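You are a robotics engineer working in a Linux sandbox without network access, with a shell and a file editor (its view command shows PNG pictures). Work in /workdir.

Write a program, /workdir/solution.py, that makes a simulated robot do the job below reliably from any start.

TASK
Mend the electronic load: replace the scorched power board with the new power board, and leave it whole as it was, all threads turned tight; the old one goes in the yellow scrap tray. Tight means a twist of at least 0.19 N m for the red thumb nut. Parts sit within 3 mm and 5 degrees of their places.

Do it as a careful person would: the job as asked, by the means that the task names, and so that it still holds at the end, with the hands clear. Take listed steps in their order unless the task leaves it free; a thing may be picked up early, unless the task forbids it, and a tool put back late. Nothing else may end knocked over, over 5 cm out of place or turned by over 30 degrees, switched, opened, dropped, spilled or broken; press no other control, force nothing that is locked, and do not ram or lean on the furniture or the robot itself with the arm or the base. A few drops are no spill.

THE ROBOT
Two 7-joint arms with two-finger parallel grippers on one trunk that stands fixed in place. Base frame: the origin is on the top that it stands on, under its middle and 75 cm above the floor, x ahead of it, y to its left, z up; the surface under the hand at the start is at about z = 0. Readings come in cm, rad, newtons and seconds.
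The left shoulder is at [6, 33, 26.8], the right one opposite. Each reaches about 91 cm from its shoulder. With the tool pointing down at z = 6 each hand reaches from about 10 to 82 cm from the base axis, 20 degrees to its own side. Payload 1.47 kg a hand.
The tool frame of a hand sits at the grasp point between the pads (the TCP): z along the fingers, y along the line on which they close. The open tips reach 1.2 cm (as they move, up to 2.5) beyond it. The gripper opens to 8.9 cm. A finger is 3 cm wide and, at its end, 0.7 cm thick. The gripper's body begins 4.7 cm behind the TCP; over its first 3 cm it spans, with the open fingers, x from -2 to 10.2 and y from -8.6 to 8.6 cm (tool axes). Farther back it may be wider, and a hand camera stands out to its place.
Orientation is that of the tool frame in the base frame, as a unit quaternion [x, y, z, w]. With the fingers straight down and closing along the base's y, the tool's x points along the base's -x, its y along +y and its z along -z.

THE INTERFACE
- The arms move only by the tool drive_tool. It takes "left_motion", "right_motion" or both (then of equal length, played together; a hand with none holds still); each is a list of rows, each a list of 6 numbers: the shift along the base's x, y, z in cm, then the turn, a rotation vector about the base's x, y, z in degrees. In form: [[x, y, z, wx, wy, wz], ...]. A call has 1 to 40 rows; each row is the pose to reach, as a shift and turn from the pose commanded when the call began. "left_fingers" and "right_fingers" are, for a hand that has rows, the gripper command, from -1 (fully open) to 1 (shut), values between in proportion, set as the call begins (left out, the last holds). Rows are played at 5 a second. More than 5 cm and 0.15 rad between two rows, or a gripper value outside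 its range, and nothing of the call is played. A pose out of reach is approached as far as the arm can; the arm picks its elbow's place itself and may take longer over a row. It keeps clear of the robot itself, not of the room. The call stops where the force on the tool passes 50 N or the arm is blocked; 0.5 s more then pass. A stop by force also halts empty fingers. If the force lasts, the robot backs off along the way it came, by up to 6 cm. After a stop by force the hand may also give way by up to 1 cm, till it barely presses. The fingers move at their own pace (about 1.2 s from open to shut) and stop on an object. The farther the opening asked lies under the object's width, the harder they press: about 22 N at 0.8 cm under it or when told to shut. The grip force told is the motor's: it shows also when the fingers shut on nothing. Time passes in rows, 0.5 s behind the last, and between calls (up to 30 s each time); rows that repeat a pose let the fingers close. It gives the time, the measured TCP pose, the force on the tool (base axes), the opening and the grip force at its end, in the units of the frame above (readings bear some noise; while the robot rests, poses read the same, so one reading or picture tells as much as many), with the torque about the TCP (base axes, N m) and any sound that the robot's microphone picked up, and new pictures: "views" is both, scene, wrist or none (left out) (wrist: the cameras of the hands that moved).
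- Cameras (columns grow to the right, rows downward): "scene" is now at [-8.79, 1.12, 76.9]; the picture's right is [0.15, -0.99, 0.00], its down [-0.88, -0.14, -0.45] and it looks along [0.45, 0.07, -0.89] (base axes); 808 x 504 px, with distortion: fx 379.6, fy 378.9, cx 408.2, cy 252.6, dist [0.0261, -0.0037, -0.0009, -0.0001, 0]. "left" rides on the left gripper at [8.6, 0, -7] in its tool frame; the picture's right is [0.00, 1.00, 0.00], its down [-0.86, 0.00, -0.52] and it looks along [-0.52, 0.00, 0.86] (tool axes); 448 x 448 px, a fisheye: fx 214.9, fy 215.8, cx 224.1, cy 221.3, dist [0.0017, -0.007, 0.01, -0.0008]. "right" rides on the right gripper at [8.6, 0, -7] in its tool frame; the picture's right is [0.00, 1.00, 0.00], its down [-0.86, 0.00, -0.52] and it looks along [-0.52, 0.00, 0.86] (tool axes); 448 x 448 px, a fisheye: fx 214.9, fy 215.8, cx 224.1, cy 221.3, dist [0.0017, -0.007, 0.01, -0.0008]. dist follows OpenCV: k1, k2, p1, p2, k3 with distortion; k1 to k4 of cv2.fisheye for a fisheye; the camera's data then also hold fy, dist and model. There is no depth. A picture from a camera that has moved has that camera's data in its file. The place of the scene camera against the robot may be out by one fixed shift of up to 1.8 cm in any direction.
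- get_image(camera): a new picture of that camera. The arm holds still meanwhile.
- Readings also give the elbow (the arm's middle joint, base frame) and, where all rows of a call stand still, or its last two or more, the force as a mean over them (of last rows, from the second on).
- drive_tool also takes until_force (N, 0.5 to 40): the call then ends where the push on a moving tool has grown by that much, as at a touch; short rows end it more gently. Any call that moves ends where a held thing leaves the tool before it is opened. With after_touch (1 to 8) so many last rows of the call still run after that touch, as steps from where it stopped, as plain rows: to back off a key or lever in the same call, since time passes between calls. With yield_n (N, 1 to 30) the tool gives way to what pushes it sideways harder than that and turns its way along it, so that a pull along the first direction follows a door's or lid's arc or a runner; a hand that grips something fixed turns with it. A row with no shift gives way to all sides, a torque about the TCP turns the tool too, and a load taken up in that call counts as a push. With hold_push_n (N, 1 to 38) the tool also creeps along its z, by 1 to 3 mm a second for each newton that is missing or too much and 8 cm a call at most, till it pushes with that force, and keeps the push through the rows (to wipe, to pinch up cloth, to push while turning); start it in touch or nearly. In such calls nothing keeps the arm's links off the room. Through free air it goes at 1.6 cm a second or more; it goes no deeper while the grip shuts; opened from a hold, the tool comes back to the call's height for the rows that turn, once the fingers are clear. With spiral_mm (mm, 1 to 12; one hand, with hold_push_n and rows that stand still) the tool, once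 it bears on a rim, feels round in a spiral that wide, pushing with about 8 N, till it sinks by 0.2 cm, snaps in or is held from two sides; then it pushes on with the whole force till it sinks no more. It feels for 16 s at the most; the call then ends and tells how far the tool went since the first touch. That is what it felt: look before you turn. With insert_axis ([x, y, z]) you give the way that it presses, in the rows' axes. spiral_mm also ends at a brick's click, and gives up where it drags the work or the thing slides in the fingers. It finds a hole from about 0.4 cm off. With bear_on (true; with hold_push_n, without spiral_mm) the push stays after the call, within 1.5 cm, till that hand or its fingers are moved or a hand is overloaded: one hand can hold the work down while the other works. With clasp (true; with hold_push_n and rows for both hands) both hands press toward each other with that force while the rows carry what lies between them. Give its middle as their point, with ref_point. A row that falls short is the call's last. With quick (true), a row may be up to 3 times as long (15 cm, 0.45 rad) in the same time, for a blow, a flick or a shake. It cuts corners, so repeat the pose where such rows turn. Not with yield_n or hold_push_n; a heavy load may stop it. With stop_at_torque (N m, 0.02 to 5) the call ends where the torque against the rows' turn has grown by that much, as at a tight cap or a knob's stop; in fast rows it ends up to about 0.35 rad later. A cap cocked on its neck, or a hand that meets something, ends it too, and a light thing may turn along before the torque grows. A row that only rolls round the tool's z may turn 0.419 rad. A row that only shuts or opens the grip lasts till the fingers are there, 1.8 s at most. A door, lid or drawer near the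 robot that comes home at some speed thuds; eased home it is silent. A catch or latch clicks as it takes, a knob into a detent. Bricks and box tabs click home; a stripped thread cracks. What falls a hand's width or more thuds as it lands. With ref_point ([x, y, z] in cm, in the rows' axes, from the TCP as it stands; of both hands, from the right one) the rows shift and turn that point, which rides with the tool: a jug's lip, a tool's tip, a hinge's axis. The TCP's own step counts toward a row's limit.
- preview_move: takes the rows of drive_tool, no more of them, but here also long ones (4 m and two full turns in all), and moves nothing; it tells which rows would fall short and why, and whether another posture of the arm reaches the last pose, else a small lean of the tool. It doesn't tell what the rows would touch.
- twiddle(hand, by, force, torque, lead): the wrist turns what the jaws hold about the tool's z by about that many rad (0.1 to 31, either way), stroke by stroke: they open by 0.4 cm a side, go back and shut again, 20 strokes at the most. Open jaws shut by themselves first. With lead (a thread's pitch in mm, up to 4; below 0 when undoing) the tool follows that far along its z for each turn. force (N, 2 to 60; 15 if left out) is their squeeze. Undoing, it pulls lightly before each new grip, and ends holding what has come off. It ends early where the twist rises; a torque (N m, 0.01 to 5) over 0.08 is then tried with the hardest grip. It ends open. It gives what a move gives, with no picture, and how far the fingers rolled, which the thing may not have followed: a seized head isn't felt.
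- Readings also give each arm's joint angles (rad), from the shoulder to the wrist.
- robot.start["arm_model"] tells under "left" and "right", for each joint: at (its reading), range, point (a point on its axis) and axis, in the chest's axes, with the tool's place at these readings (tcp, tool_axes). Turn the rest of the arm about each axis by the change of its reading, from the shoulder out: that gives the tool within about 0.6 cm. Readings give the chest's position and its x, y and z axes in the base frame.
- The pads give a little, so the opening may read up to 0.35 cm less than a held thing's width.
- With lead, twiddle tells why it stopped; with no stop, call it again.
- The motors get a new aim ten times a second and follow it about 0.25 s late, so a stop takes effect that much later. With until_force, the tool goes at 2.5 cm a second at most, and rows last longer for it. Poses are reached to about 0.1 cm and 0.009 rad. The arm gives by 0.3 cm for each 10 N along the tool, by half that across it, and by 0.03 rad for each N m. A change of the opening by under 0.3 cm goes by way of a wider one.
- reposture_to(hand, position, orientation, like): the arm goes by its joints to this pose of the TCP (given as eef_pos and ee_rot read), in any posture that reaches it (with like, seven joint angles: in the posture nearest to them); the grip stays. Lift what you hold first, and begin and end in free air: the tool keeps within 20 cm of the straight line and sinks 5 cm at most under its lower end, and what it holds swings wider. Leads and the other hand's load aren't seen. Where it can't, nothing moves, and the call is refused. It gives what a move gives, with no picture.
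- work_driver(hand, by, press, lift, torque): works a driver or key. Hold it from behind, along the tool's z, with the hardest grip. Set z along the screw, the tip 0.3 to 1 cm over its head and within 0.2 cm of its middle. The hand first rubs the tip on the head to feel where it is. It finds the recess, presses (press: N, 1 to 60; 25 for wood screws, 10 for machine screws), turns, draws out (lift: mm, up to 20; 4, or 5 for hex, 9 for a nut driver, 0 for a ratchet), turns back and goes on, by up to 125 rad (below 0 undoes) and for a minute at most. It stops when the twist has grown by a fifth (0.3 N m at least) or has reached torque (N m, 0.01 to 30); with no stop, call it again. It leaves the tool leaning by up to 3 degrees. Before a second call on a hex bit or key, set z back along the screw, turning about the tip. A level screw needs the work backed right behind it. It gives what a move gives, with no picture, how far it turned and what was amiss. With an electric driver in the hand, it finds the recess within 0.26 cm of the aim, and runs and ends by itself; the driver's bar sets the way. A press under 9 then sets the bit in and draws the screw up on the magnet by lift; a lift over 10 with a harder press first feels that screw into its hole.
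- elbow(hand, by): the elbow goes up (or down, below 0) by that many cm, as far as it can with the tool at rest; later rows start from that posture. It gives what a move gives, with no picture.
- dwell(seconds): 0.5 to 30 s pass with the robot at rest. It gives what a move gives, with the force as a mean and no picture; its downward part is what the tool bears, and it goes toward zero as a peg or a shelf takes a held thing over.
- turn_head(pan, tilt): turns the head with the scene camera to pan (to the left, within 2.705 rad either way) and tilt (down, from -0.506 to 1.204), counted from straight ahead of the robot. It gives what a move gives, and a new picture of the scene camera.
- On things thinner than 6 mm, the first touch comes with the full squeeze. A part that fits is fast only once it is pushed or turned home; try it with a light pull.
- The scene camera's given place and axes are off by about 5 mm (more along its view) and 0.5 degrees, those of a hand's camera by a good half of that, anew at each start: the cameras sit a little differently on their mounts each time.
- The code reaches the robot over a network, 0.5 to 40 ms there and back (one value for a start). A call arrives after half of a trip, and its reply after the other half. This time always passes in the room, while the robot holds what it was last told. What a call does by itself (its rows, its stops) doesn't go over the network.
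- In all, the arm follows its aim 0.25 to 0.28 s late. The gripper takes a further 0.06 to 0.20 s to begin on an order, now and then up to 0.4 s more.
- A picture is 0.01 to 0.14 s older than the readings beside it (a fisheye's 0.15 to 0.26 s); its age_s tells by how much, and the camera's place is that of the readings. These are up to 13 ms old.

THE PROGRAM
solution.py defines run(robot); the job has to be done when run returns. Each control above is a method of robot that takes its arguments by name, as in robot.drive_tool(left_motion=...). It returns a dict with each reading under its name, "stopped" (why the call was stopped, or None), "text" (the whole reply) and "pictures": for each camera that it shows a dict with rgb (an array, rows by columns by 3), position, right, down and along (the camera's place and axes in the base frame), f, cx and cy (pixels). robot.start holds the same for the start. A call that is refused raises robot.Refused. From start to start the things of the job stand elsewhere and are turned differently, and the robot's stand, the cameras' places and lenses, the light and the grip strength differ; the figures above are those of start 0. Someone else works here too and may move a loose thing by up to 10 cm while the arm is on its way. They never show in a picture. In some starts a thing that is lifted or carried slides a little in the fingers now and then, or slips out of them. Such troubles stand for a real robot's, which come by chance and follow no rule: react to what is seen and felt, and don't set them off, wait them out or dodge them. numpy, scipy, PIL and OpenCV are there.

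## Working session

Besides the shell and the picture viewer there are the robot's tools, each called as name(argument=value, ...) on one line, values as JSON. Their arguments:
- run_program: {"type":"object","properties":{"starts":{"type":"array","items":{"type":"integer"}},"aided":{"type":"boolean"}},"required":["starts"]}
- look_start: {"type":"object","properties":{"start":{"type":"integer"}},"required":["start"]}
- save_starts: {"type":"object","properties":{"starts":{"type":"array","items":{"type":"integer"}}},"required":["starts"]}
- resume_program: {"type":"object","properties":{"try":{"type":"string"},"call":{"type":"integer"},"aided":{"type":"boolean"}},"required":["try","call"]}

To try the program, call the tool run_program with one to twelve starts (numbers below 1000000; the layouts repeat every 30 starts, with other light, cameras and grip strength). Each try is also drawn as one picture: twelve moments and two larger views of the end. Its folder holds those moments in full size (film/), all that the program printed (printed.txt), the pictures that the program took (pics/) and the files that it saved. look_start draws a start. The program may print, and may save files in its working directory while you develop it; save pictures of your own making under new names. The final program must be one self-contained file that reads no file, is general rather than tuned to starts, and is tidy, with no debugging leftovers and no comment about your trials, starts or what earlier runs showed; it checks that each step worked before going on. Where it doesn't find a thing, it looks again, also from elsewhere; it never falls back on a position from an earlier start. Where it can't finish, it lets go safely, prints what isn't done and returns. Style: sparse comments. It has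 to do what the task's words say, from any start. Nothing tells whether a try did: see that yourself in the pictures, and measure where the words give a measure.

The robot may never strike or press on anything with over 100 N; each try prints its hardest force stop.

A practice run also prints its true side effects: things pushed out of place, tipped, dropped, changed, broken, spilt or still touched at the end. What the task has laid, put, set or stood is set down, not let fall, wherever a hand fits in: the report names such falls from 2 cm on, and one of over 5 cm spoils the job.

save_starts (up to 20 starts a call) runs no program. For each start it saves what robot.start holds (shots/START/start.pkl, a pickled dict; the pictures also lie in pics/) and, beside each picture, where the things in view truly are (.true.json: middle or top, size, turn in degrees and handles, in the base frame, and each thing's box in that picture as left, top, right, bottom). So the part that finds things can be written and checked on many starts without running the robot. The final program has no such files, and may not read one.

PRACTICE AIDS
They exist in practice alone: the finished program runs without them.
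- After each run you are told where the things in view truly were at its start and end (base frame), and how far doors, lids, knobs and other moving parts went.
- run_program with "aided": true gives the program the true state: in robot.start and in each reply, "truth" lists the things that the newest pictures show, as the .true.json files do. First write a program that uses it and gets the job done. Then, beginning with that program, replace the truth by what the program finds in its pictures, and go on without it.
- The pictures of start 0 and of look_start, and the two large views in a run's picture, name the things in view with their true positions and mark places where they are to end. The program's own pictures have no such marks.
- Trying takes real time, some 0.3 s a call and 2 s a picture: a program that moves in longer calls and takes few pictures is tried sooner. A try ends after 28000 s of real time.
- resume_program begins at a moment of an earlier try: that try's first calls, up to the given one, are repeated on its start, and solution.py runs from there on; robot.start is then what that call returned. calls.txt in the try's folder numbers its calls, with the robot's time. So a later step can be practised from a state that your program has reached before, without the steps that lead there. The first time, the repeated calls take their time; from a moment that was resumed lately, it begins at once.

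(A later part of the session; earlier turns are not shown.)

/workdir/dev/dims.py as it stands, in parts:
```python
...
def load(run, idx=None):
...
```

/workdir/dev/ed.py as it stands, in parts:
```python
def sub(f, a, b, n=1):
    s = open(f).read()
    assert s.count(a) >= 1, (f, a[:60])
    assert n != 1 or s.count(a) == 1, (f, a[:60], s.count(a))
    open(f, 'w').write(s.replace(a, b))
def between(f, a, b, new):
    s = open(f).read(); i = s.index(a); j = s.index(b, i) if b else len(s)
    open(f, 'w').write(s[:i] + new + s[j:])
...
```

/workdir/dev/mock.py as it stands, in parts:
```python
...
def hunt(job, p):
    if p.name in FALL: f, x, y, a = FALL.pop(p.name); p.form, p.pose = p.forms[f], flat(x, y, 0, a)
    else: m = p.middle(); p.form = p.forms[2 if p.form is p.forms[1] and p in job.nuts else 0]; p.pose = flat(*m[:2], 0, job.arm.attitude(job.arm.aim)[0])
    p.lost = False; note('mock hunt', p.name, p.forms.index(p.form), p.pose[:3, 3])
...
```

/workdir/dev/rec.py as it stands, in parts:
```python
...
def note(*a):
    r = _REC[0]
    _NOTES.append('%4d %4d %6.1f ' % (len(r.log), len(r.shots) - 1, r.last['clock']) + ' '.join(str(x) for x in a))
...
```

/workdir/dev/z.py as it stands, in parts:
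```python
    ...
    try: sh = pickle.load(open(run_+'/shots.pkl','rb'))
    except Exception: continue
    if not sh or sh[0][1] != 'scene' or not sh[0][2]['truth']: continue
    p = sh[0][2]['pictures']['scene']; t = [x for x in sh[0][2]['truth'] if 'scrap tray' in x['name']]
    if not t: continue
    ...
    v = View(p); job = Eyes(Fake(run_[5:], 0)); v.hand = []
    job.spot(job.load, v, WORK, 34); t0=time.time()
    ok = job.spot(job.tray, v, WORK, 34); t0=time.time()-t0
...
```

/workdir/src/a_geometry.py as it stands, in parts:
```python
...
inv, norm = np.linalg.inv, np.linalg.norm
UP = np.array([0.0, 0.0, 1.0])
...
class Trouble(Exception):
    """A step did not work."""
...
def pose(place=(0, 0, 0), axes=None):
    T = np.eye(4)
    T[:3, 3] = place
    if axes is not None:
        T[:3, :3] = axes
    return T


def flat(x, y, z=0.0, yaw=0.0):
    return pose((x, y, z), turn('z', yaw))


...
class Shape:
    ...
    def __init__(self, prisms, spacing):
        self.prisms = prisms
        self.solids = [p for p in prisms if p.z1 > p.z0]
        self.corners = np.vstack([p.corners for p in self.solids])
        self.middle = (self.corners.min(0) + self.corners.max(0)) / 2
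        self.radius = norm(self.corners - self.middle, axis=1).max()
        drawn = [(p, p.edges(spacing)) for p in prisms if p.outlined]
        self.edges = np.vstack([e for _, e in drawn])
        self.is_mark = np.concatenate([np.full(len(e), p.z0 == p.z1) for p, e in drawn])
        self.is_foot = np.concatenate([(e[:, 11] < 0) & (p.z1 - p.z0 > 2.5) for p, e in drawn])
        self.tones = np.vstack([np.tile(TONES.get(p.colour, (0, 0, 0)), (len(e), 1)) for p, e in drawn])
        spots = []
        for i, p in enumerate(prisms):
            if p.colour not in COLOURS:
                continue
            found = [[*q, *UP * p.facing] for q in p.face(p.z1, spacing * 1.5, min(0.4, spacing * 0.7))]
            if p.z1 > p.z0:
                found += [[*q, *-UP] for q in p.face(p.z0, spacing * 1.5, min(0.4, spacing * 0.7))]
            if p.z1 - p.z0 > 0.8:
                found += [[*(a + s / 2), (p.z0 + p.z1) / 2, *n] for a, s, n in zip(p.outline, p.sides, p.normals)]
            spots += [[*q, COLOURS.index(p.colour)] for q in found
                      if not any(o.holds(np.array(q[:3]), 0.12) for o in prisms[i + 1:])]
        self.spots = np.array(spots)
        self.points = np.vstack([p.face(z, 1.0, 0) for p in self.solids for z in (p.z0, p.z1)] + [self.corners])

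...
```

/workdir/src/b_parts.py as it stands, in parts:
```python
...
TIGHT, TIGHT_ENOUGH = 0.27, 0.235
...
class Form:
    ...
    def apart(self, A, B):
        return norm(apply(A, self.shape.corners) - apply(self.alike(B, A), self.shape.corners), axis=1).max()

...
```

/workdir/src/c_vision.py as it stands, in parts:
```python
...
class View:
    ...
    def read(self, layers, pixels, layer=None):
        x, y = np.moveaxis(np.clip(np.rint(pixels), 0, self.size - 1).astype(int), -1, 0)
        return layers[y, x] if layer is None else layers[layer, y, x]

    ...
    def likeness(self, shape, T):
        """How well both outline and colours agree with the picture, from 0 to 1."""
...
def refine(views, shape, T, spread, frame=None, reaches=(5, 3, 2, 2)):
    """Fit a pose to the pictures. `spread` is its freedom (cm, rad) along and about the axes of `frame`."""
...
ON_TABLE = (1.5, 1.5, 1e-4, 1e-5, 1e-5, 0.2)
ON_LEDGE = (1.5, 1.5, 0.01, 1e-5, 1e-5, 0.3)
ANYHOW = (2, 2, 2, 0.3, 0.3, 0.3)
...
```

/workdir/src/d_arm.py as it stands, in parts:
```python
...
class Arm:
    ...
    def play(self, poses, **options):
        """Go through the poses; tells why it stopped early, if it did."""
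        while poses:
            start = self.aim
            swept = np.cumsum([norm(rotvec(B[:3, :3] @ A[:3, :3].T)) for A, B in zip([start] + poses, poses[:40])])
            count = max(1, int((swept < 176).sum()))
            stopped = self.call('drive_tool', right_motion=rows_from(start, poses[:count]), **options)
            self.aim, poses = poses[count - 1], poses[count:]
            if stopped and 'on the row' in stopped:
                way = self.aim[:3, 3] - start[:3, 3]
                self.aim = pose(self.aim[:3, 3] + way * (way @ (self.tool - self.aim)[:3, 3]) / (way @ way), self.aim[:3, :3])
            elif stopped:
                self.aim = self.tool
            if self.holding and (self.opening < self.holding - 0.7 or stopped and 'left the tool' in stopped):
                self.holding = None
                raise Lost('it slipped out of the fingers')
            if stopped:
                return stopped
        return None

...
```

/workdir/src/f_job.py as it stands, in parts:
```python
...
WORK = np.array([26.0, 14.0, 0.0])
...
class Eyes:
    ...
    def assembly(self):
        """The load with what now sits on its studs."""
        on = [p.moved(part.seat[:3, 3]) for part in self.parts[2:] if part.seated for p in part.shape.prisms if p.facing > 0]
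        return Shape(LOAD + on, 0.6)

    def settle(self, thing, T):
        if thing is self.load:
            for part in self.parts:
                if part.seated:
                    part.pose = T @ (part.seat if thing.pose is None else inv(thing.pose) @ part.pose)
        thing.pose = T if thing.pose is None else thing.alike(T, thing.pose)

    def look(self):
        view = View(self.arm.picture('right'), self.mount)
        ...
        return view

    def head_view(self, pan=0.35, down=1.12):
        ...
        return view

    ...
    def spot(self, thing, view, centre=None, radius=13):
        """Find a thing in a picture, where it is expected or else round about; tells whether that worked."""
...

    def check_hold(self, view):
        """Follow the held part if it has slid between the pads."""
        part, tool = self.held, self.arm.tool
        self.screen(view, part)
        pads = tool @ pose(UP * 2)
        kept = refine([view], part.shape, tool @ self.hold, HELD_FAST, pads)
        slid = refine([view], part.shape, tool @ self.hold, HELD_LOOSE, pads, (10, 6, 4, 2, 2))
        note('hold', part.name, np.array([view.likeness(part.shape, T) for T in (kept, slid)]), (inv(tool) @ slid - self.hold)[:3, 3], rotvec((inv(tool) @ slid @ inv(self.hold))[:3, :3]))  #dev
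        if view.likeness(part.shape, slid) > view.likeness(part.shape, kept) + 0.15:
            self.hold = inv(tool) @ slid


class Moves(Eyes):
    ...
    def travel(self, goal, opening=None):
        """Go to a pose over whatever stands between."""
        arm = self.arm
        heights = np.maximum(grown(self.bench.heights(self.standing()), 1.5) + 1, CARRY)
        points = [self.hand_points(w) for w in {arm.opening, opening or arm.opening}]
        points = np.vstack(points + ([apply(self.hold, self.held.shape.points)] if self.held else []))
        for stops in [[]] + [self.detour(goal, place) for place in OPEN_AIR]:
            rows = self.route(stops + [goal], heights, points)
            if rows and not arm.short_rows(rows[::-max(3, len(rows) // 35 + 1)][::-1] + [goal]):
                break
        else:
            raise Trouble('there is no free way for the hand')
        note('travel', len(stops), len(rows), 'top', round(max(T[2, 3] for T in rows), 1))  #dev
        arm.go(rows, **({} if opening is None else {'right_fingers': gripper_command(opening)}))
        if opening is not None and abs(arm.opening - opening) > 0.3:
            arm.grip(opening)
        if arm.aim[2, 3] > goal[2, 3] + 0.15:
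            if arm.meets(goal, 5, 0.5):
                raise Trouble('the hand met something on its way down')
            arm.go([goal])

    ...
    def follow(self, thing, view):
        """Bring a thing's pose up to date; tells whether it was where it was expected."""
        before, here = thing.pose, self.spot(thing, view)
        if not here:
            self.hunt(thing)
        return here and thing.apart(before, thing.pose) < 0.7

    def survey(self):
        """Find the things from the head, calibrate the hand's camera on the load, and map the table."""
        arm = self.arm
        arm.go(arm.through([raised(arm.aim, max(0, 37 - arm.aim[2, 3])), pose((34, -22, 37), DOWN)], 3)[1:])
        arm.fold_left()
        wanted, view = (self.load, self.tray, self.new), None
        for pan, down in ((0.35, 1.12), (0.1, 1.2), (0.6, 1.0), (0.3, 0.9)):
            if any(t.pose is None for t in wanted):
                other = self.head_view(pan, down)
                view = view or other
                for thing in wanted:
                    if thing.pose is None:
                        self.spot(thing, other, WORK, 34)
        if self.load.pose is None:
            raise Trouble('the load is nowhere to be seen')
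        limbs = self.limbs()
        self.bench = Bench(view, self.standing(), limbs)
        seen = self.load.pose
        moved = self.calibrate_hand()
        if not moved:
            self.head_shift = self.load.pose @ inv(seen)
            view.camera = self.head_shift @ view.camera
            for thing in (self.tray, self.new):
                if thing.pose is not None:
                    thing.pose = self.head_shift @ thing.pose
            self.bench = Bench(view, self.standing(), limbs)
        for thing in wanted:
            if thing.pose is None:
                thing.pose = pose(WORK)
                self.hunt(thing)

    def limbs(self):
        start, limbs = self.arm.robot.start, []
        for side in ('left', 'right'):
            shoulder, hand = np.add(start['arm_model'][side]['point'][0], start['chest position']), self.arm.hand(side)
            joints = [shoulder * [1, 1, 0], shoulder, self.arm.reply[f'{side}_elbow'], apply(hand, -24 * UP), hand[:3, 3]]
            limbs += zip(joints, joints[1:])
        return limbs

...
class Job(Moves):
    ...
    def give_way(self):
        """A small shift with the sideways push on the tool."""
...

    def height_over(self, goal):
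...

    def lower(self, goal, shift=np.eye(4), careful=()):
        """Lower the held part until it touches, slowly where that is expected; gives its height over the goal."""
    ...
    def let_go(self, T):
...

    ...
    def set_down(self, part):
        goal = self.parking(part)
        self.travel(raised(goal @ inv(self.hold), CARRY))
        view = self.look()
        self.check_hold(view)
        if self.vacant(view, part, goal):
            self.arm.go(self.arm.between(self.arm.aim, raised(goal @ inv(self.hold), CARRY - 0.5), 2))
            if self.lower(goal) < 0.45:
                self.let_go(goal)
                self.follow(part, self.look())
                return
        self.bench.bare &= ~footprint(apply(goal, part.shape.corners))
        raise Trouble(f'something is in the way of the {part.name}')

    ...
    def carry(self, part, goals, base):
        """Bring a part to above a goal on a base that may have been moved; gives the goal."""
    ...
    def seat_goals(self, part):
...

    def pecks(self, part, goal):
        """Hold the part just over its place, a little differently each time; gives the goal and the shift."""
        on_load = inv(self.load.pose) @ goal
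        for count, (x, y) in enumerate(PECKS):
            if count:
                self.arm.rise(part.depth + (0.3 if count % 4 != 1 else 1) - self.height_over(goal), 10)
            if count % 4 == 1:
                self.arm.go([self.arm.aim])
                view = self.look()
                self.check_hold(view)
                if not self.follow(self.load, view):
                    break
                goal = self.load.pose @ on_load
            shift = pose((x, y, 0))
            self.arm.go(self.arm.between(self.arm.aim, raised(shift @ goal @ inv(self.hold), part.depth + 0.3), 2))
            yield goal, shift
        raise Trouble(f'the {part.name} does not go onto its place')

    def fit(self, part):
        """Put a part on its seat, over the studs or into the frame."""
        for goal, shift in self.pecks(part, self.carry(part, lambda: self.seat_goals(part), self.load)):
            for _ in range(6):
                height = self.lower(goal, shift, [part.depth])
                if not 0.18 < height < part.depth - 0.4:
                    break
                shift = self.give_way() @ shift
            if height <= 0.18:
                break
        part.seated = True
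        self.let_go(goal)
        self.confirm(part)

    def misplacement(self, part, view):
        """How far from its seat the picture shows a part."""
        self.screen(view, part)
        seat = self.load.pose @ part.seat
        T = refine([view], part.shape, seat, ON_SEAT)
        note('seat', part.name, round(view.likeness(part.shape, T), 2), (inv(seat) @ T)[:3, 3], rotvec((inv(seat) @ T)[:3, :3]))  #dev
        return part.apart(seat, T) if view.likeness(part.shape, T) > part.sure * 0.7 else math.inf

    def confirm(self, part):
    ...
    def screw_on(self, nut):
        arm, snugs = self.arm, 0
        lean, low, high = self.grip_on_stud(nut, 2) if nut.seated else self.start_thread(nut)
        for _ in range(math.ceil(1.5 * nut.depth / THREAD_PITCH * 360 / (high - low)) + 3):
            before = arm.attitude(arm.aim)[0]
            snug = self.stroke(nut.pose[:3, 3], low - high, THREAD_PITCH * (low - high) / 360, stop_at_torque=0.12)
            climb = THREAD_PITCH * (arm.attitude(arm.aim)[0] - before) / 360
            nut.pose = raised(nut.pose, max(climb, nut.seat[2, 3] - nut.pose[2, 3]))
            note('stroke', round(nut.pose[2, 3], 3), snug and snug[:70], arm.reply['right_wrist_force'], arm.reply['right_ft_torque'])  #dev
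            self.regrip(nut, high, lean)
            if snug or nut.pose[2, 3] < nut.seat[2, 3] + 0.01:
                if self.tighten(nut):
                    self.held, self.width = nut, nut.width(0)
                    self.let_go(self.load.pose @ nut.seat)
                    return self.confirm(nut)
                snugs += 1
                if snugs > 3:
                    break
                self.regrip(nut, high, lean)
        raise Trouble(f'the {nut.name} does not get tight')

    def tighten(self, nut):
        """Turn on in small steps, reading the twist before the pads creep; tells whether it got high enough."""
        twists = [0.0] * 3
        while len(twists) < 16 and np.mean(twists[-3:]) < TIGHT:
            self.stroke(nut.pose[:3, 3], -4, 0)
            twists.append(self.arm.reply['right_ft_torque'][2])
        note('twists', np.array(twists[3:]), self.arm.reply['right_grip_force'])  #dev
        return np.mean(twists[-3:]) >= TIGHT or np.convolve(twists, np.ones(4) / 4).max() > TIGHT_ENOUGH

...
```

View /workdir/v/a.png

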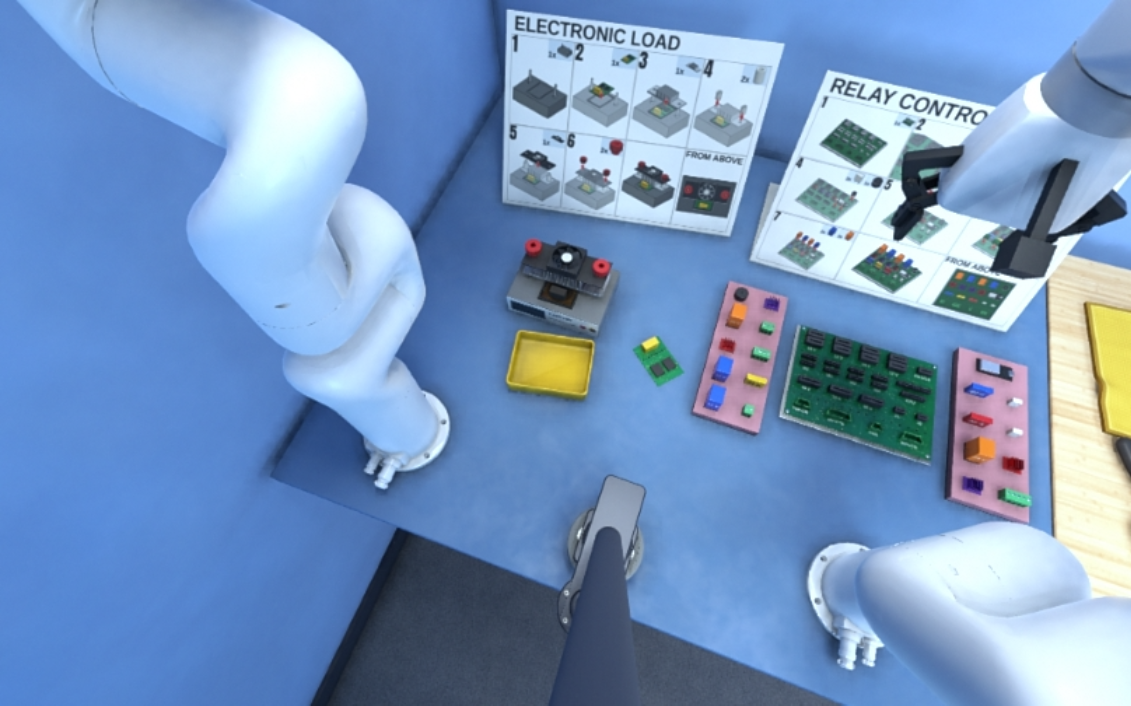

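```bash
cd /workdir; python3 - <<'E'
s=open('dev/z.py').read()
s=s.replace(" or not sh[0][2]['truth']: continue",": continue").replace("t = [x for x in sh[0][2]['truth'] if 'scrap tray' in x['name']]","t = [x for s in sh[:8] for x in s[2]['truth'] or [] if 'scrap tray' in x['name'] and 'centre' in x]")
open('dev/z.py','w').write(s)
E
python3 dev/z.py; python3 -c "
import pickle
sh=pickle.load(open('runs/016_start33/shots.pkl','rb'))
print([(s[1], len(s[2]['truth'] or [])) for s in sh[:8]])"
```

```text
013_start31 True 0.8 0.81 apart 0.0 true 0.8 0.81 0.2
014_start26 True 0.72 0.72 apart 1.77 true 0.62 0.7 0.3
014_start30 True 0.88 0.88 apart 0.01 true 0.88 0.88 0.2
014_start31 True 0.82 0.83 apart 0.01 true 0.81 0.83 0.2
016_start26 True 0.73 0.74 apart 1.75 true 0.61 0.69 0.3
016_start31 True 0.8 0.81 apart 0.01 true 0.81 0.82 0.2
016_start33 True 0.54 0.67 apart 12.42 true 0.49 0.52 0.3
016_start34 True 0.73 0.75 apart 0.01 true 0.73 0.75 0.2
016_start37 True 0.79 0.79 apart 0.0 true 0.79 0.79 0.2
016_start38 True 0.76 0.78 apart 0.08 true 0.74 0.76 0.3
016_start42 True 0.8 0.81 apart 0.0 true 0.8 0.81 0.3
016_start45 True 0.78 0.79 apart 1.59 true 0.52 0.58 0.2
016_start47 True 0.65 0.66 apart 1.42 true 0.64 0.71 0.2
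016_start53 True 0.71 0.75 apart 0.01 true 0.71 0.75 0.2
[('scene', 16), ('right', 16), ('right', 16), ('right', 16), ('right', 16), ('right', 16), ('right', 16), ('right', 16)]
```

View /workdir/v/a.png

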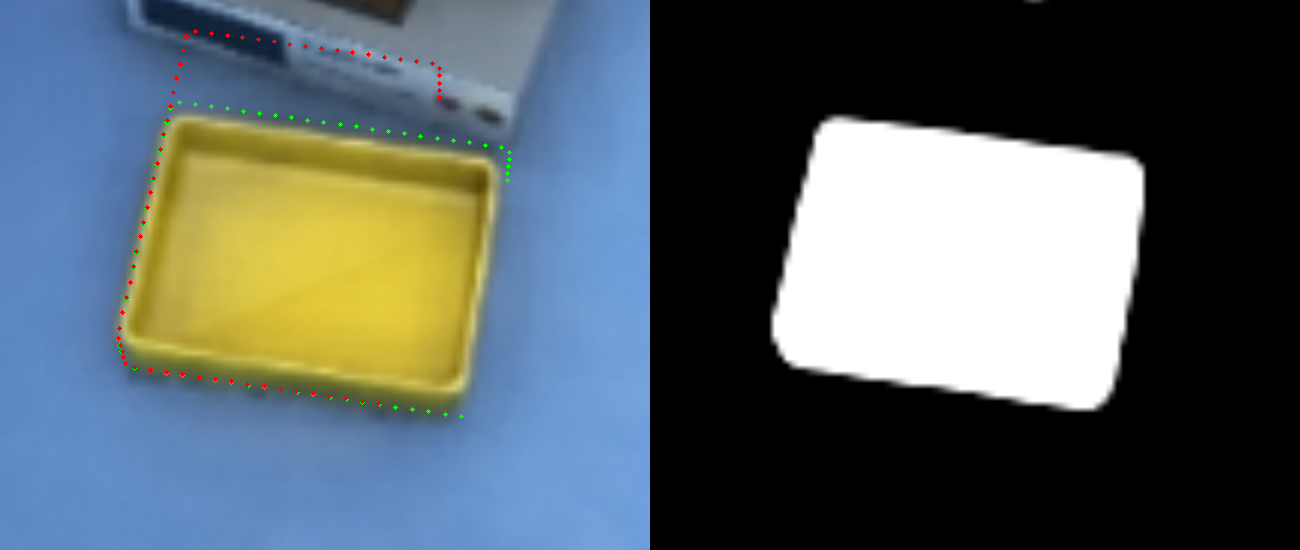

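```bash
cd /workdir; python3 - <<'E'
import json,glob
for d in sorted(glob.glob('shots/*'), key=lambda s:int(s.split('/')[1])):
    fs=glob.glob(d+'/pics/*scene*.true.json')
    if not fs: continue
    j=json.load(open(fs[0])); j=j if isinstance(j,list) else j.get('things',j)
    t=[x for x in j if 'scrap' in x['name']]
    print(d[6:], [(x.get('centre'),x.get('size'),x.get('yaw')) for x in t], [x.get('size') for x in j if x['name'] in('new power board','heat sink','red thumb nut')][:3] if int(d[6:])<4 else '')
E
```

```text
0 [(None, [8.9, 11.9], -90.0)] [[5.0, 7.6, 1.9], [13.6, 4.6, 2.6], [2.6, 2.6, 2.0]]
1 [(None, [8.9, 11.9], -90.0), ([43.0, 4.0, 1.4], [9.5, 12.5, 2.8], -90.0)] [[5.0, 7.6, 1.9], [13.6, 4.6, 2.6], [2.6, 2.6, 2.0]]
2 [(None, [8.9, 11.9], -90.0), ([43.0, 4.0, 1.4], [9.5, 12.5, 2.8], -90.0)] [[5.0, 7.6, 1.9], [13.6, 4.6, 2.6], [2.6, 2.6, 2.0]]
3 [(None, [8.9, 11.9], -169.0)] [[5.0, 7.6, 1.9], [13.6, 4.6, 2.6], [2.6, 2.6, 2.0]]
4 [(None, [8.9, 11.9], 95.0), ([36.2, 0.0, 1.4], [9.5, 12.5, 2.8], 95.0)] 
5 [(None, [8.9, 11.9], -90.0), ([43.0, 4.0, 1.4], [9.5, 12.5, 2.8], -90.0)] 
6 [(None, [8.9, 11.9], -90.0), ([43.0, 4.0, 1.4], [9.5, 12.5, 2.8], -90.0)] 
7 [(None, [8.9, 11.9], -94.0)] 
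8 [(None, [8.9, 11.9], 176.0), ([38.2, 1.5, 1.4], [9.5, 12.5, 2.8], 176.0)] 
9 [(None, [8.9, 11.9], -90.0), ([43.0, 4.0, 1.4], [9.5, 12.5, 2.8], -90.0)] 
10 [(None, [8.9, 11.9], -90.0), ([43.0, 4.0, 1.4], [9.5, 12.5, 2.8], -90.0)] 
11 [(None, [8.9, 11.9], -90.0), ([43.0, 4.0, 1.4], [9.5, 12.5, 2.8], -90.0)] 
12 [(None, [8.9, 11.9], -90.0), ([43.0, 4.0, 1.4], [9.5, 12.5, 2.8], -90.0)] 
13 [(None, [8.9, 11.9], -90.0), ([43.0, 4.0, 1.4], [9.5, 12.5, 2.8], -90.0)] 
14 [(None, [8.9, 11.9], 89.0)] 
15 [(None, [8.9, 11.9], -90.0)] 
16 [(None, [8.9, 11.9], 100.0), ([37.1, 5.8, 1.4], [9.5, 12.5, 2.8], 100.0)] 
17 [(None, [8.9, 11.9], -90.0), ([33.0, 4.0, 1.4], [9.5, 12.5, 2.8], -90.0)] 
18 [(None, [8.9, 11.9], -90.0), ([43.0, 4.0, 1.4], [9.5, 12.5, 2.8], -90.0)] 
19 [(None, [8.9, 11.9], -90.0), ([43.0, 4.0, 1.4], [9.5, 12.5, 2.8], -90.0)] 
20 [(None, [8.9, 11.9], -90.0), ([38.0, 9.0, 1.4], [9.5, 12.5, 2.8], -90.0)] 
21 [(None, [8.9, 11.9], -90.0), ([43.0, 4.0, 1.4], [9.5, 12.5, 2.8], -90.0)] 
22 [(None, [8.9, 11.9], -90.0), ([38.0, 4.0, 1.4], [9.5, 12.5, 2.8], -90.0)] 
23 [(None, [8.9, 11.9], -94.0), ([24.0, 3.0, 1.4], [9.5, 12.5, 2.8], -94.0)] 
24 [(None, [8.9, 11.9], -90.0), ([43.0, 4.0, 1.4], [9.5, 12.5, 2.8], -90.0)] 
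25 [(None, [8.9, 11.9], -90.0), ([43.0, 4.0, 1.4], [9.5, 12.5, 2.8], -90.0)] 
26 [(None, [8.9, 11.9], -90.0), ([43.0, 4.0, 1.4], [9.5, 12.5, 2.8], -90.0)] 
27 [(None, [8.9, 11.9], 164.0)] 
28 [(None, [8.9, 11.9], -90.0), ([33.0, 4.0, 1.4], [9.5, 12.5, 2.8], -90.0)] 
29 [(None, [8.9, 11.9], -90.0), ([43.0, 4.0, 1.4], [9.5, 12.5, 2.8], -90.0)] 
```

```bash
cd /workdir; awk '$1>=270 && $1<=291' runs/016_start33/notes.txt | grep -v TRUE | cut -c1-200; python3 - <<'E'
import pickle, numpy as np
np.set_printoptions(precision=2, suppress=True, linewidth=200)
st,log=pickle.load(open('runs/016_start33/log.pkl','rb'))
for i in range(274,284):
    n,k,r=log[i]
    print(i+1,n,len(k.get('right_motion',[])), np.array(k['right_motion'][-1]), r[:200] if isinstance(r,str) else (r['right_eef_pos'], r['right_ee_rot'], r['right_wrist_force'], r['stopped'], r['right_joint angles']))
E
grep -h "lower heat sink" runs/01[456]*/notes.txt | awk '{print $8}' | sort -n | uniq -c | tr '\n' ';'; grep -c "lower fan" runs/016*/notes.txt | tr '\n' ' '
```

```text
 270   25  392.5 travel 0 9 top 9.2
 271   25  395.2 go [23.1  18.31  8.65] -1 err [-0.83  1.32  0.2 ] [-0.    0.    0.22] None
 273   25  397.6 go [23.1  18.31  7.11] -1 err [-0.63 -0.38 -0.7 ] [-0.    0.    0.11] None
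 274   26  397.6 hold scorched board [0.52 0.46] [-0.08  0.   -0.14] [-0.01 -3.08  0.03]
 274   26  397.6 spot scrap tray [0.59 0.74 0.83 0.5  0.79 0.51 0.41] [24.93 15.14 -0.  ] 10.1 3.17
 277   26  397.6 travel 0 21 top 9.1
 278   26  402.5 ODD [('right hand out of reach, approached as far as the arm can', 'row 18 (row 18: the arm would meet the other arm; short by 1.2 cm and 0.157 rad)')]
 278   26  402.5 go [24.87 34.85  6.71] -135 err [ -4.56 -39.77   0.6 ] [ 0.03 -0.37 32.95] None
 278   26  402.5 TROUBLE scorched board the hand did not get where it was sent
 279   26  403.2 ODD [('right hand out of reach, approached as far as the arm can', 'row 1 (row 1: the arm would meet the other arm; short by 0.4 cm and 0.0 rad)')]
 282   26  403.2 travel 0 7 top 9.8
 283   26  406.2 go [24.87 34.85  6.71] -135 err [ -0.46  -1.17 -31.3 ] [-0.04  0.11  0.21] None
 283   26  406.2 TROUBLE scorched board the hand did not get where it was sent
 287   26  408.3 travel 0 2 top 6.7
 288   26  409.8 go [24.87 34.85  6.71] -135 err [ 0.44  0.73 -0.4 ] [ 0.06  0.15 -0.3 ] None
 289   27  409.8 hold scorched board [0.32 0.42] [-0.15  0.    0.61] [-0.04  6.76  0.05]
 289   27  409.8 vacant 473 0.004228329809725159
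 290   27  411.0 go [24.87 34.85  6.21] -135 err [ 0.64  0.73 -0.8 ] [-0.09  0.21 -0.3 ] None
 291   27  414.7 lower scorched board True 0.12 [0.16 0.16]
275 preview_move 7 [-1.95 12.85 -3.98 -0.    0.   46.17] right hand would fall short: row 5, 6, 7 (row 5: the arm would meet the other arm; short by 5.6 cm and 0.0 rad; no clear posture reaches the last pose from here; it does with the tool turned by [0.0, 
276 preview_move 8 [   1.78   16.55   -3.98    0.      0.   -133.83] right hand would fall short: row 6 (row 6: the arm would meet the other arm; short by 1.1 cm and 0.0 rad; another posture of the arm reaches the last pose)
277 preview_move 8 [   1.78   16.55   -0.38    0.      0.   -133.83] every row is in reach
278 drive_tool 23 [   1.78   16.55   -0.38    0.      0.   -133.83] ([24.41, 30.87, 6.77], [0.779, 0.627, 0.003, 0.001], [0.5, 1.0, 0.0], None, [1.054, 0.88, 0.365, 1.257, -0.325, 1.059, 0.101])
279 drive_tool 8 [0. 0. 3. 0. 0. 0.] ([24.34, 30.81, 6.68], [0.779, 0.627, 0.002, 0.001], [0.1, 1.1, -0.2], None, [1.054, 0.88, 0.365, 1.26, -0.325, 1.056, 0.101])
280 preview_move 9 [ -3.28   0.28  -6.66  -0.48  -0.03 147.05] right hand would fall short: row 1, 2, 7, 8, 9 (row 1: the arm would meet the other arm; short by 8.3 cm and 0.0 rad; no clear posture reaches the last pose from here; it does with the tool turned by 
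281 preview_move 8 [  0.46   3.98  -6.66  -0.03   0.37 -32.95] right hand would fall short: row 1, 2 (row 1: the arm would meet the other arm; short by 8.3 cm and 0.0 rad; another posture of the arm reaches the last pose)
282 preview_move 4 [  0.46   3.98  -3.06  -0.03   0.37 -32.95] every row is in reach
283 drive_tool 9 [  0.46   3.98  -3.06  -0.03   0.37 -32.95] ([24.82, 34.73, 3.58], [0.924, 0.382, -0.001, 0.0], [0.2, -0.2, -0.3], None, [1.04, 1.166, 0.569, 0.894, -0.555, 1.208, 0.723])
284 drive_tool 8 [0. 0. 3. 0. 0. 0.] ([24.81, 34.69, 6.6], [0.924, 0.382, -0.002, 0.0], [-0.4, -0.4, -1.0], None, [0.988, 1.164, 0.721, 0.871, -0.677, 1.297, 0.757])
      1 -0.04;      1 -0.03;      1 -0.02;      4 -0.01;      1 -0.0;      3 0.0;      2 0.01;      1 0.02;      2 0.03;      1 0.04;      1 0.06;      1 2.73;      1 2.84;      1 2.85;      1 2.87;      1 2.88;      5 2.89;      7 2.9;      3 2.91;      4 2.92;      6 2.93;      2 2.94;      1 2.95;      1 2.96;      1 2.98;      1 3.39;      1 3.89;      1 3.91;      1 3.92;      1 3.94;      1 3.95;      1 3.96;      2 3.97;      2 3.98;      1 3.99;      1 4.0;      1 4.02;runs/016_start26/notes.txt:2 runs/016_start31/notes.txt:2 runs/016_start33/notes.txt:1 runs/016_start34/notes.txt:2 runs/016_start37/notes.txt:2 runs/016_start38/notes.txt:1 runs/016_start42/notes.txt:2 runs/016_start45/notes.txt:2 runs/016_start47/notes.txt:2 runs/016_start53/notes.txt:2 
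```

```bash
cd /workdir; python3 - <<'E'
import pickle, numpy as np
np.set_printoptions(precision=2, suppress=True, linewidth=200)
st,log=pickle.load(open('runs/016_start31/log.pkl','rb'))
for i in list(range(321,336))+list(range(414,421)):
    n,k,r=log[i]
    if n in('preview_move','get_image'): continue
    print(i+1,n,len(k.get('right_motion',[])), np.array(k['right_motion'][-1]) if 'right_motion' in k else '', (r['right_eef_pos'], r.get('right_mean force',r['right_wrist_force']), r['right_ft_torque'], r['stopped'] and r['stopped'][:30]))
E
awk '$1>=333 && $1<=392' runs/016_start31/notes.txt | grep "lower\|spot" | cut -c1-100
```

```text
322 drive_tool 3 [ 0.13  0.   -0.7  -0.   -0.   -0.19] ([37.45, 18.96, 13.02], [-0.12, 0.26, -1.59], [0.01, -0.01, 0.03], None)
323 drive_tool 25 [-0.02  0.   -4.75  0.    0.    0.  ] ([37.4, 19.03, 11.63], [-0.2, 0.1, -0.2], [0.05, 0.01, 0.01], 'stopped in row 11 (right hand)')
324 dwell 0  ([37.4, 19.03, 11.63], [-0.13, -0.57, 0.4], [0.07, 0.01, 0.05], None)
325 drive_tool 16 [-0.02 -0.02 -3.35  0.    0.    0.  ] ([37.4, 19.03, 11.63], [-0.3, 0.2, -0.4], [0.09, 0.04, 0.02], 'stopped in row 2 (right hand):')
326 dwell 0  ([37.4, 19.03, 11.63], [-0.16, -0.45, 0.48], [0.06, 0.01, -0.02], None)
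327 drive_tool 16 [-0.02 -0.03 -3.35  0.    0.    0.  ] ([37.39, 18.98, 11.59], [-0.2, -0.2, -1.1], [0.02, 0.03, 0.01], 'stopped in row 2 (right hand):')
328 dwell 0  ([37.39, 19.02, 11.66], [0.34, -0.07, -1.52], [0.01, -0.03, -0.04], None)
329 drive_tool 15 [-0.01 -0.03 -3.25  0.    0.    0.  ] ([37.39, 19.0, 11.62], [0.1, 0.1, -0.7], [-0.01, 0.01, 0.02], 'stopped in row 2 (right hand):')
330 dwell 0  ([37.4, 19.02, 11.66], [-0.11, 0.0, -1.36], [0.04, -0.02, 0.01], None)
331 drive_tool 16 [-0.01 -0.03 -3.35  0.    0.    0.  ] ([37.4, 18.99, 11.64], [-0.1, -0.9, -0.1], [0.02, 0.01, 0.02], 'stopped in row 2 (right hand):')
332 dwell 0  ([37.4, 18.99, 11.64], [-0.07, 0.08, -1.12], [0.02, 0.02, 0.01], None)
333 drive_tool 16 [-0.02 -0.03 -3.35  0.    0.    0.  ] ([37.39, 18.97, 11.61], [-0.4, -0.4, -1.1], [0.0, -0.02, -0.02], 'stopped in row 2 (right hand):')
334 dwell 0  ([37.4, 18.99, 11.65], [-0.05, 0.0, -1.27], [0.03, -0.01, -0.01], None)
335 drive_tool 4 [0.   0.   1.35 0.   0.   0.  ] ([37.37, 18.98, 12.98], [0.3, 0.6, -0.7], [-0.04, 0.02, 0.0], None)
336 drive_tool 3 [ 0.1   0.    0.04 -0.   -0.   -0.05] ([37.49, 18.93, 12.99], [-0.24, 0.02, -1.35], [0.04, 0.01, 0.01], None)
415 drive_tool 3 [-0.01  0.01 -0.7   0.03 -0.03  0.05] ([37.42, 19.0, 12.94], [-0.02, 0.16, -1.51], [-0.01, 0.0, 0.02], None)
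416 drive_tool 24 [-0.01  0.   -4.65  0.    0.    0.  ] ([37.37, 19.02, 11.59], [-0.5, 0.3, 1.1], [-0.15, -0.03, 0.0], 'stopped in row 11 (right hand)')
417 dwell 0  ([37.37, 19.02, 11.59], [0.36, 0.04, 0.59], [-0.1, -0.02, 0.02], None)
418 drive_tool 15 [ 0.    0.   -3.25  0.    0.    0.  ] ([37.38, 18.99, 11.55], [1.0, -0.5, -0.8], [-0.03, 0.03, 0.03], 'stopped in row 2 (right hand):')
419 dwell 0  ([37.38, 18.97, 11.58], [0.12, 0.09, -1.32], [0.0, 0.01, 0.02], None)
420 drive_tool 15 [ 0.01  0.   -3.25  0.    0.    0.  ] ([37.38, 19.06, 8.69], [-0.1, -0.4, 0.3], [-0.04, 0.02, 0.02], 'stopped in row 14 (right hand)')
421 drive_tool 1 [0. 0. 0. 0. 0. 0.] ([37.38, 19.05, 8.69], [0.07, -0.08, 0.2], [0.0, 0.04, 0.01], None)
 333   34  477.8 lower heat sink True 2.91 [ 0.05 -0.16]
 337   34  484.0 lower heat sink True 2.93 [ 0.18 -0.56]
 339   34  485.9 lower heat sink True 2.95 [ 0.18 -0.09]
 341   34  487.9 lower heat sink True 2.92 [ 0.08 -0.09]
 343   34  489.8 lower heat sink True 2.92 [0.15 0.11]
 345   34  491.8 lower heat sink True 2.9 [0.15 0.48]
 347   34  493.8 lower heat sink True 2.9 [ 0.15 -0.22]
 351   34  499.1 lower heat sink True 3.98 [-1.25 -0.33]
 354   34  502.7 lower heat sink True 3.91 [0.25 1.01]
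 357   35  505.0 spot load [0.94] [35.96 19.   -0.  ] -0.7 0.01
 359   35  508.9 lower heat sink True 2.88 [ 0.28 -0.37]
 361   35  510.9 lower heat sink True 2.9 [ 0.28 -0.81]
 363   35  512.9 lower heat sink True 2.89 [ 0.28 -0.41]
 365   35  514.9 lower heat sink True 2.9 [ 0.28 -0.51]
 367   35  516.9 lower heat sink True 2.89 [ 0.25 -0.14]
 369   35  519.0 lower heat sink True 2.73 [-0.15 -0.71]
 373   35  524.2 lower heat sink True 3.94 [-0.42  1.19]
 376   35  528.9 lower heat sink True 2.9 [ 0.58 -0.41]
 378   35  530.8 lower heat sink True 2.9 [ 0.61 -0.81]
 380   35  532.9 lower heat sink True 2.91 [ 0.61 -0.91]
 382   35  534.8 lower heat sink True 2.91 [ 0.18 -0.84]
 384   35  536.9 lower heat sink True 2.89 [ 0.18 -0.88]
 386   35  538.9 lower heat sink True 2.9 [-0.15 -0.84]
 390   35  544.3 lower heat sink True 3.92 [1.55 0.7 ]
```

```bash
cd /workdir; cat dev/ed.py; python3 - <<'E'
import glob,re
for f in sorted(glob.glob('runs/016*/notes.txt')):
    L=open(f).read().split('\n')
    for i,l in enumerate(L):
        m=re.search(r'hold (.*?) \[(.*?)\] \[(.*?)\] \[(.*?)\]',l)
        if not m: continue
        k,s=map(float,m.group(2).split())
        t=re.search(r'HELD,\w+,\(\[(.*?)\]\),(.*?)\)',L[i-1])
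        e=t and [float(x) for x in t.group(1).split(',')]
        if s>k+0.15 or (e and max(map(abs,e))>0.15): print(f[9:16], m.group(1), k, s, '[',m.group(3),']', m.group(4).split()[1], '| true', t and t.groups())
E
```

```text
def sub(f, a, b, n=1):
    s = open(f).read()
    assert s.count(a) >= 1, (f, a[:60])
    assert n != 1 or s.count(a) == 1, (f, a[:60], s.count(a))
    open(f, 'w').write(s.replace(a, b))
def between(f, a, b, new):
    s = open(f).read(); i = s.index(a); j = s.index(b, i) if b else len(s)
    open(f, 'w').write(s[:i] + new + s[j:])
A, B, C, D, E_, F = ['/workdir/src/' + n for n in 'a_geometry.py b_parts.py c_vision.py d_arm.py e_bench.py f_job.py'.split()]
start26 left nut 0.49 0.66 [ -0.15 -0.    0.07 ] 1.88 | true ('-0.08,0.06,-0.05', '0,0,0')
start26 right nut 0.52 0.72 [ -0.23 -0.02  0.18 ] 1.41 | true ('-0.03,-0.03,-0.06', '0,0,0')
start26 fan 0.05 0.47 [ 0.   0.01 0.67 ] -0.55 | true ('0.11,0.04,0.68', '0,1,0')
start26 fan 0.09 0.74 [  0.02 -0.03  0.51 ] 0.69 | true ('0.05,-0.01,0.5', '0,0,0')
start26 left nut 0.55 0.73 [ 0.09 0.   0.06 ] 2.85 | true ('0.12,-0.01,0.02', '0,0,0')
start31 new board 0.55 0.72 [ -0.04  0.02  0.13 ] -1.07 | true ('0.06,-0.02,-0.', '1,0,0')
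start33 right spacer 0.3 0.47 [ -0.11 -0.01 -0.07 ] -2.65 | true ('-0.04,0.03,-0.08', '0,1,0')
start33 scorched board 0.32 0.42 [ -0.15  0.    0.61 ] 6.76 | true ('0.06,0.04,-0.71', '1,11,0')
start33 new board 0.46 0.69 [ -0.23  0.01  0.08 ] -0.98 | true ('-0.04,0.06,-0.', '0,0,0')
start33 new board 0.7 0.7 [  0.02  0.   -0.01 ] -0.06 | true ('0.18,0.02,-0.06', '0,1,0')
start37 left nut 0.59 0.78 [ -0.14  0.01  0.12 ] 1.9 | true ('-0.05,-0.03,-0.05', '0,0,0')
start37 fan 0.08 0.7 [ -0.02  0.02  0.51 ] -0.03 | true ('-0.02,-0.05,0.48', '0,0,0')
start38 right spacer 0.15 0.33 [  0.57 -0.   -0.7  ] -5.46 | true ('0.06,0.04,0.02', '0,0,0')
start42 left spacer 0.09 0.41 [  0.08 -0.02  0.1  ] -0.98 | true ('0.03,0.04,0.05', '0,0,0')
start42 right spacer 0.11 0.41 [  0.19 -0.01 -0.02 ] -2. | true ('0.11,-0.02,0.04', '0,0,0')
start45 left nut 0.57 0.75 [ 0.08 0.01 0.15 ] 5.85 | true ('0.04,-0.03,-0.01', '0,4,0')
start45 right nut 0.45 0.68 [ -0.03 -0.    0.2  ] 2.11 | true ('0.02,-0.03,-0.05', '0,0,0')
start47 heat sink 0.31 0.46 [  0.13  0.01 -0.05 ] -1.17 | true ('0.1,-0.02,-0.01', '0,0,0')
start53 fan 0.09 0.74 [ -0.03  0.02  0.56 ] -0.36 | true ('-0.03,-0.02,0.56', '0,0,0')
```

```bash
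cd /workdir; python3 - <<'E'
exec(open('dev/ed.py').read())
sub(A, "(p.z1 - p.z0 > 2.5)", "(p.z1 - p.z0 > 3)")
sub(C, "ON_LEDGE = ", "ANY_HEIGHT = (1.5, 1.5, 1.5, 1e-5, 1e-5, 0.2)\nON_LEDGE = ")
sub(D, """            self.aim, poses = poses[count - 1], poses[count:]
""", """            self.aim, poses = poses[count - 1], poses[count:]
            if 'out of reach' in self.reply['text']:
                stopped = 'out of reach'
""")
sub(F, """    def check_hold(self, view):
        \"\"\"Follow the held part if it has slid between the pads.\"\"\"""", """    def check_hold(self, view, gain=0.27):
        \"\"\"Follow the held part if it has slid between the pads.\"\"\"""")
sub(F, "> view.likeness(part.shape, kept) + 0.15:", "> max(view.likeness(part.shape, kept) + gain, 0.42):")
sub(F, """                view = self.look()
                self.check_hold(view)
                if not self.follow(self.load, view):""", """                view = self.look()
                self.check_hold(view, 0.27 if count == 1 else 0.12)
                if not self.follow(self.load, view):""")
sub(F, "rows[::-max(3, len(rows) // 35 + 1)][::-1] + [goal]", "rows[::-(len(rows) // 39 + 1)][::-1] + [goal]")
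sub(F, """        if not here:
            self.hunt(thing)
""", """        if not here or thing not in self.parts and thing.apart(before, thing.pose) > 2.5:
            self.hunt(thing)
""")
between(F, "        wanted, view = (self.load, self.tray, self.new), None", "        limbs = self.limbs()", """        wanted, view = (self.load, self.tray, self.new), None
        for pan, down in ((0.35, 1.12), (0.1, 1.2), (0.6, 1.0), (0.3, 0.9)):
            if any(t.pose is None for t in wanted):
                other = self.head_view(pan, down)
                if self.load.pose is None and self.spot(self.load, other, WORK, 34):
                    view = other
                    self.level_head(view)
                for thing in wanted[1:]:
                    if view and thing.pose is None:
                        self.spot(thing, other, WORK, 34)
        if view is None:
            raise Trouble('the load is nowhere to be seen')
""")
sub(F, """            self.head_shift = self.load.pose @ inv(seen)
            view.camera = self.head_shift @ view.camera
            for thing in (self.tray, self.new):
                if thing.pose is not None:
                    thing.pose = self.head_shift @ thing.pose
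""", """            shift = self.load.pose @ inv(seen)
            view.camera = shift @ view.camera
            for thing in (self.tray, self.new):
                if thing.pose is not None:
                    thing.pose = shift @ thing.pose
""")
sub(F, """    def limbs(self):""", """    def level_head(self, view):
        \"\"\"Correct the height of the head's camera by how large the load looks.\"\"\"
        T = refine([view], self.assembly(), self.load.pose, ANY_HEIGHT, reaches=(3, 3, 2, 2))
        self.head_shift = pose(-UP * T[2, 3])
        view.camera = self.head_shift @ view.camera
        self.settle(self.load, self.head_shift @ T)

    def limbs(self):""")
sub(F, """            if self.lower(goal) < 0.45:""", """            if self.lower(goal) < (1.2 if part.round else 0.45):""")
between(F, "    def fit(self, part):", "    def misplacement", '''    def jiggle(self, goal):
        """Rock the held part a little while pressing it lightly, as when it has caught on a stud."""
        centre, start = goal[:3, 3], self.arm.aim
        rows = [flat(*centre[:2] + 0.06 * np.sin([a, 2 * a]), -a / 40, 0.9 * math.sin(3 * a)) @ flat(*-centre[:2]) @ start
                for a in np.linspace(0, 2 * np.pi, 25)[1:]]
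        self.arm.play(rows, until_force=9)
        note('jiggle', round(self.height_over(goal), 2), self.arm.reply['right_wrist_force'], self.arm.reply['stopped'])  #dev

    def fit(self, part):
        """Put a part on its seat, over the studs or into the frame."""
        for goal, shift in self.pecks(part, self.carry(part, lambda: self.seat_goals(part), self.load)):
            for _ in range(4):
                height = self.lower(goal, shift, [part.depth])
                if not 0.18 < height < part.depth - 0.4:
                    break
                shift = self.give_way() @ shift
                self.jiggle(goal)
            if height <= 0.18:
                break
        part.seated = True
        self.let_go(goal)
        self.confirm(part)

''')
sub(F, """            shift = pose((x, y, 0))
""", """            shift = goal @ flat(x, y, 0, 0.5 * (count % 3 - 1) * (count > 1 and not part.round)) @ inv(goal)
""")
sub(F, "                if self.tighten(nut):", "                if self.tighten(nut, snugs > 1):")
sub(F, "                if snugs > 3:", "                if snugs > 4:")
sub(F, "    def tighten(self, nut):", "    def tighten(self, nut, slipping):")
sub(F, "return np.mean(twists[-3:]) >= TIGHT or np.convolve", "return np.mean(twists[-3:]) >= TIGHT or slipping and np.convolve")
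E
sed -i 's/job.spot(job.load, v, WORK, 34);/job.spot(job.load, v, WORK, 34); Moves.level_head(job, v); print(round(job.head_shift[2,3],2), job.load.pose[:2,3], end=" ");/' dev/z.py; python3 dev/z.py;  python3 - <<'E'
import pickle
st,log=pickle.load(open('runs/016_start33/log.pkl','rb'))
print(log[277][2].keys())
E
grep -n "short\|out of reach" runs/016_start33/calls.txt | head -3; cat dev/mock.py | head -60
```

```text
1.57 [36.63 19.98] 013_start31 True 0.84 0.85 apart 0.01 true 0.85 0.86 0.2
1.63 [35.55 20.31] 014_start26 True 0.82 0.83 apart 0.01 true 0.82 0.83 0.3
0.54 [37.18 18.59] 014_start30 True 0.85 0.85 apart 0.02 true 0.85 0.86 0.2
1.46 [36.55 19.95] 014_start31 True 0.86 0.87 apart 0.0 true 0.86 0.87 0.2
1.67 [35.59 20.33] 016_start26 True 0.82 0.83 apart 0.01 true 0.82 0.83 0.3
1.59 [36.65 19.99] 016_start31 True 0.86 0.87 apart 0.01 true 0.86 0.87 0.2
2.16 [36.19 20.5 ] 016_start33 True 0.9 0.9 apart 0.02 true 0.89 0.9 0.3
0.91 [36.52 19.17] 016_start34 True 0.91 0.92 apart 0.01 true 0.91 0.92 0.3
0.96 [31.4  29.52] 016_start37 True 0.73 0.76 apart 0.0 true 0.73 0.75 0.3
0.65 [35.32 18.23] 016_start38 True 0.87 0.88 apart 0.01 true 0.87 0.88 0.3
1.21 [36.37 18.9 ] 016_start42 True 0.87 0.88 apart 0.02 true 0.87 0.88 0.3
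1.4 [30.72 29.26] 016_start45 True 0.85 0.85 apart 0.01 true 0.84 0.84 0.3
2.04 [26.3  19.89] 016_start47 True 0.73 0.74 apart 0.01 true 0.73 0.74 0.2
0.9 [26.64 18.61] 016_start53 True 0.74 0.75 apart 0.01 true 0.74 0.74 0.2
dict_keys(['stopped', 'clock', 'left_eef_pos', 'left_ee_rot', 'left_wrist_force', 'left_ft_torque', 'left_opening', 'left_grip_force', 'left_joint angles', 'left_elbow', 'right_eef_pos', 'right_ee_rot', 'right_wrist_force', 'right_ft_torque', 'right_opening', 'right_grip_force', 'right_joint angles', 'right_elbow', 'right hand out of reach, approached as far as the arm can', "right joints allow a turn about the tool's z of", 'chest position', 'chest axes', 'head pan, tilt'])
"""Kinematic smoke test of the dev build: perfect arm, perception stubbed; FORM makes a part fall that way."""
import sys, pickle, time
exec(open('/workdir/solution.py').read())
RUN = sys.argv[1]; FALL = {'left nut': (1, 35.35, 3.37, 0), 'right nut': (3, 22, 2, 100), 'left spacer': (1, 28, 15, 40)} if len(sys.argv) > 2 else {}
sh = pickle.load(open(f'/workdir/runs/{RUN}/shots.pkl', 'rb')); reach = pickle.load(open('/workdir/runs/012_start0/reach.pkl', 'rb'))
class Mock:
    class Refused(Exception): pass
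    def __init__(s):
        s.start = {**pickle.load(open('/workdir/shots/0/start.pkl', 'rb')), **sh[0][3]}; s.r = dict(s.start); s.r['stopped'] = None
    def T(s): return pose(s.r['right_eef_pos'], Rotation.from_quat(s.r['right_ee_rot']).as_matrix())
    def drive_tool(s, right_motion, right_fingers=None, **k):
        j = JOB[0]; m = np.array(right_motion); assert len(m) <= 40
        prev = np.zeros(6)
        for row in m:
            d = Rotation.from_rotvec(row[3:], degrees=True) * Rotation.from_rotvec(prev[3:], degrees=True).inv()
            assert norm(row[:3] - prev[:3]) <= 5 and d.magnitude() <= (0.419 if norm(d.as_rotvec()[:2]) < 0.01 else 0.15), (row, prev); prev = row
        T = s.T(); row = m[-1].copy(); s.r = dict(s.r, stopped=None)
        if k.get('until_force') == 3 and abs(row[2] + 0.7) < 1e-6: row[2] = -0.35; s.r['stopped'] = 'on the row'
        if k.get('until_force') == 4 and (not j.held or j.held.pose[2, 3] < 2): 
            n = min(j.nuts, key=lambda n: norm((n.pose - T)[:2, 3]))
            if j.held or n.pose[2, 3] < 9.1: row[2] = 0.05; s.r['stopped'] = 'on the row'
        s.r['right_eef_pos'] = list(T[:3, 3] + row[:3]); s.r['right_ee_rot'] = list((Rotation.from_rotvec(row[3:], degrees=True) * Rotation.from_matrix(T[:3, :3])).as_quat())
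        if right_fingers is not None: s.r['right_opening'] = WIDTH[0] if right_fingers == 1 else (1 - right_fingers) * 4.44
        if j.held and j.held.name in FALL and len(m) > 8 and not k: s.r['right_opening'] = 0
        s.r['clock'] += 0.2 * len(m) + 0.5 + (0.5 if right_fingers is not None else 0); s.r['right_ft_torque'] = [0, 0, 0.3]
        return s.r
    def dwell(s, **k): return s.r
    def preview_move(s, right_motion):
        T = s.T(); bad = [i + 1 for i, r in enumerate(right_motion) if norm((T[:3, 3] + r[:3])[:2] - [6, -33]) > 73]
        return {'text': 'fall short: row ' + ', '.join(map(str, bad)) if bad else 'ok'}
    def get_image(s, camera): return {'pictures': {'right': None}, 'truth': sh[0][2]['truth']}
WIDTH = [0]; _shut = Job.shut
def shut(self, part, width): WIDTH[0] = width; _shut(self, part, width)
def survey(job):
    v = View(sh[0][2]['pictures']['scene']); v.hand = []
    for t in (job.load, job.tray, job.new): job.spot(t, v, WORK, 34)
    job.bench = Bench(v, job.standing(), job.limbs())
def hunt(job, p):
    if p.name in FALL: f, x, y, a = FALL.pop(p.name); p.form, p.pose = p.forms[f], flat(x, y, 0, a)
    else: m = p.middle(); p.form = p.forms[2 if p.form is p.forms[1] and p in job.nuts else 0]; p.pose = flat(*m[:2], 0, job.arm.attitude(job.arm.aim)[0])
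    p.lost = False; note('mock hunt', p.name, p.forms.index(p.form), p.pose[:3, 3])
Job.shut, Job.survey, Job.hunt = shut, survey, hunt
Job.look = lambda j: j.arm.picture('right'); Job.follow = lambda j, t, v: True; Job.check_hold = lambda j, v: None; Job.vacant = lambda *a: True; Job.misplacement = lambda *a: 0
import os; os.chdir('/tmp'); t0 = time.time(); LIMIT[0] = 2000; run(Mock()); print(RUN, 'clock', round(_REC[0].last['clock']), 'calls', len(_REC[0].log), 'cpu', round(time.time() - t0))
```

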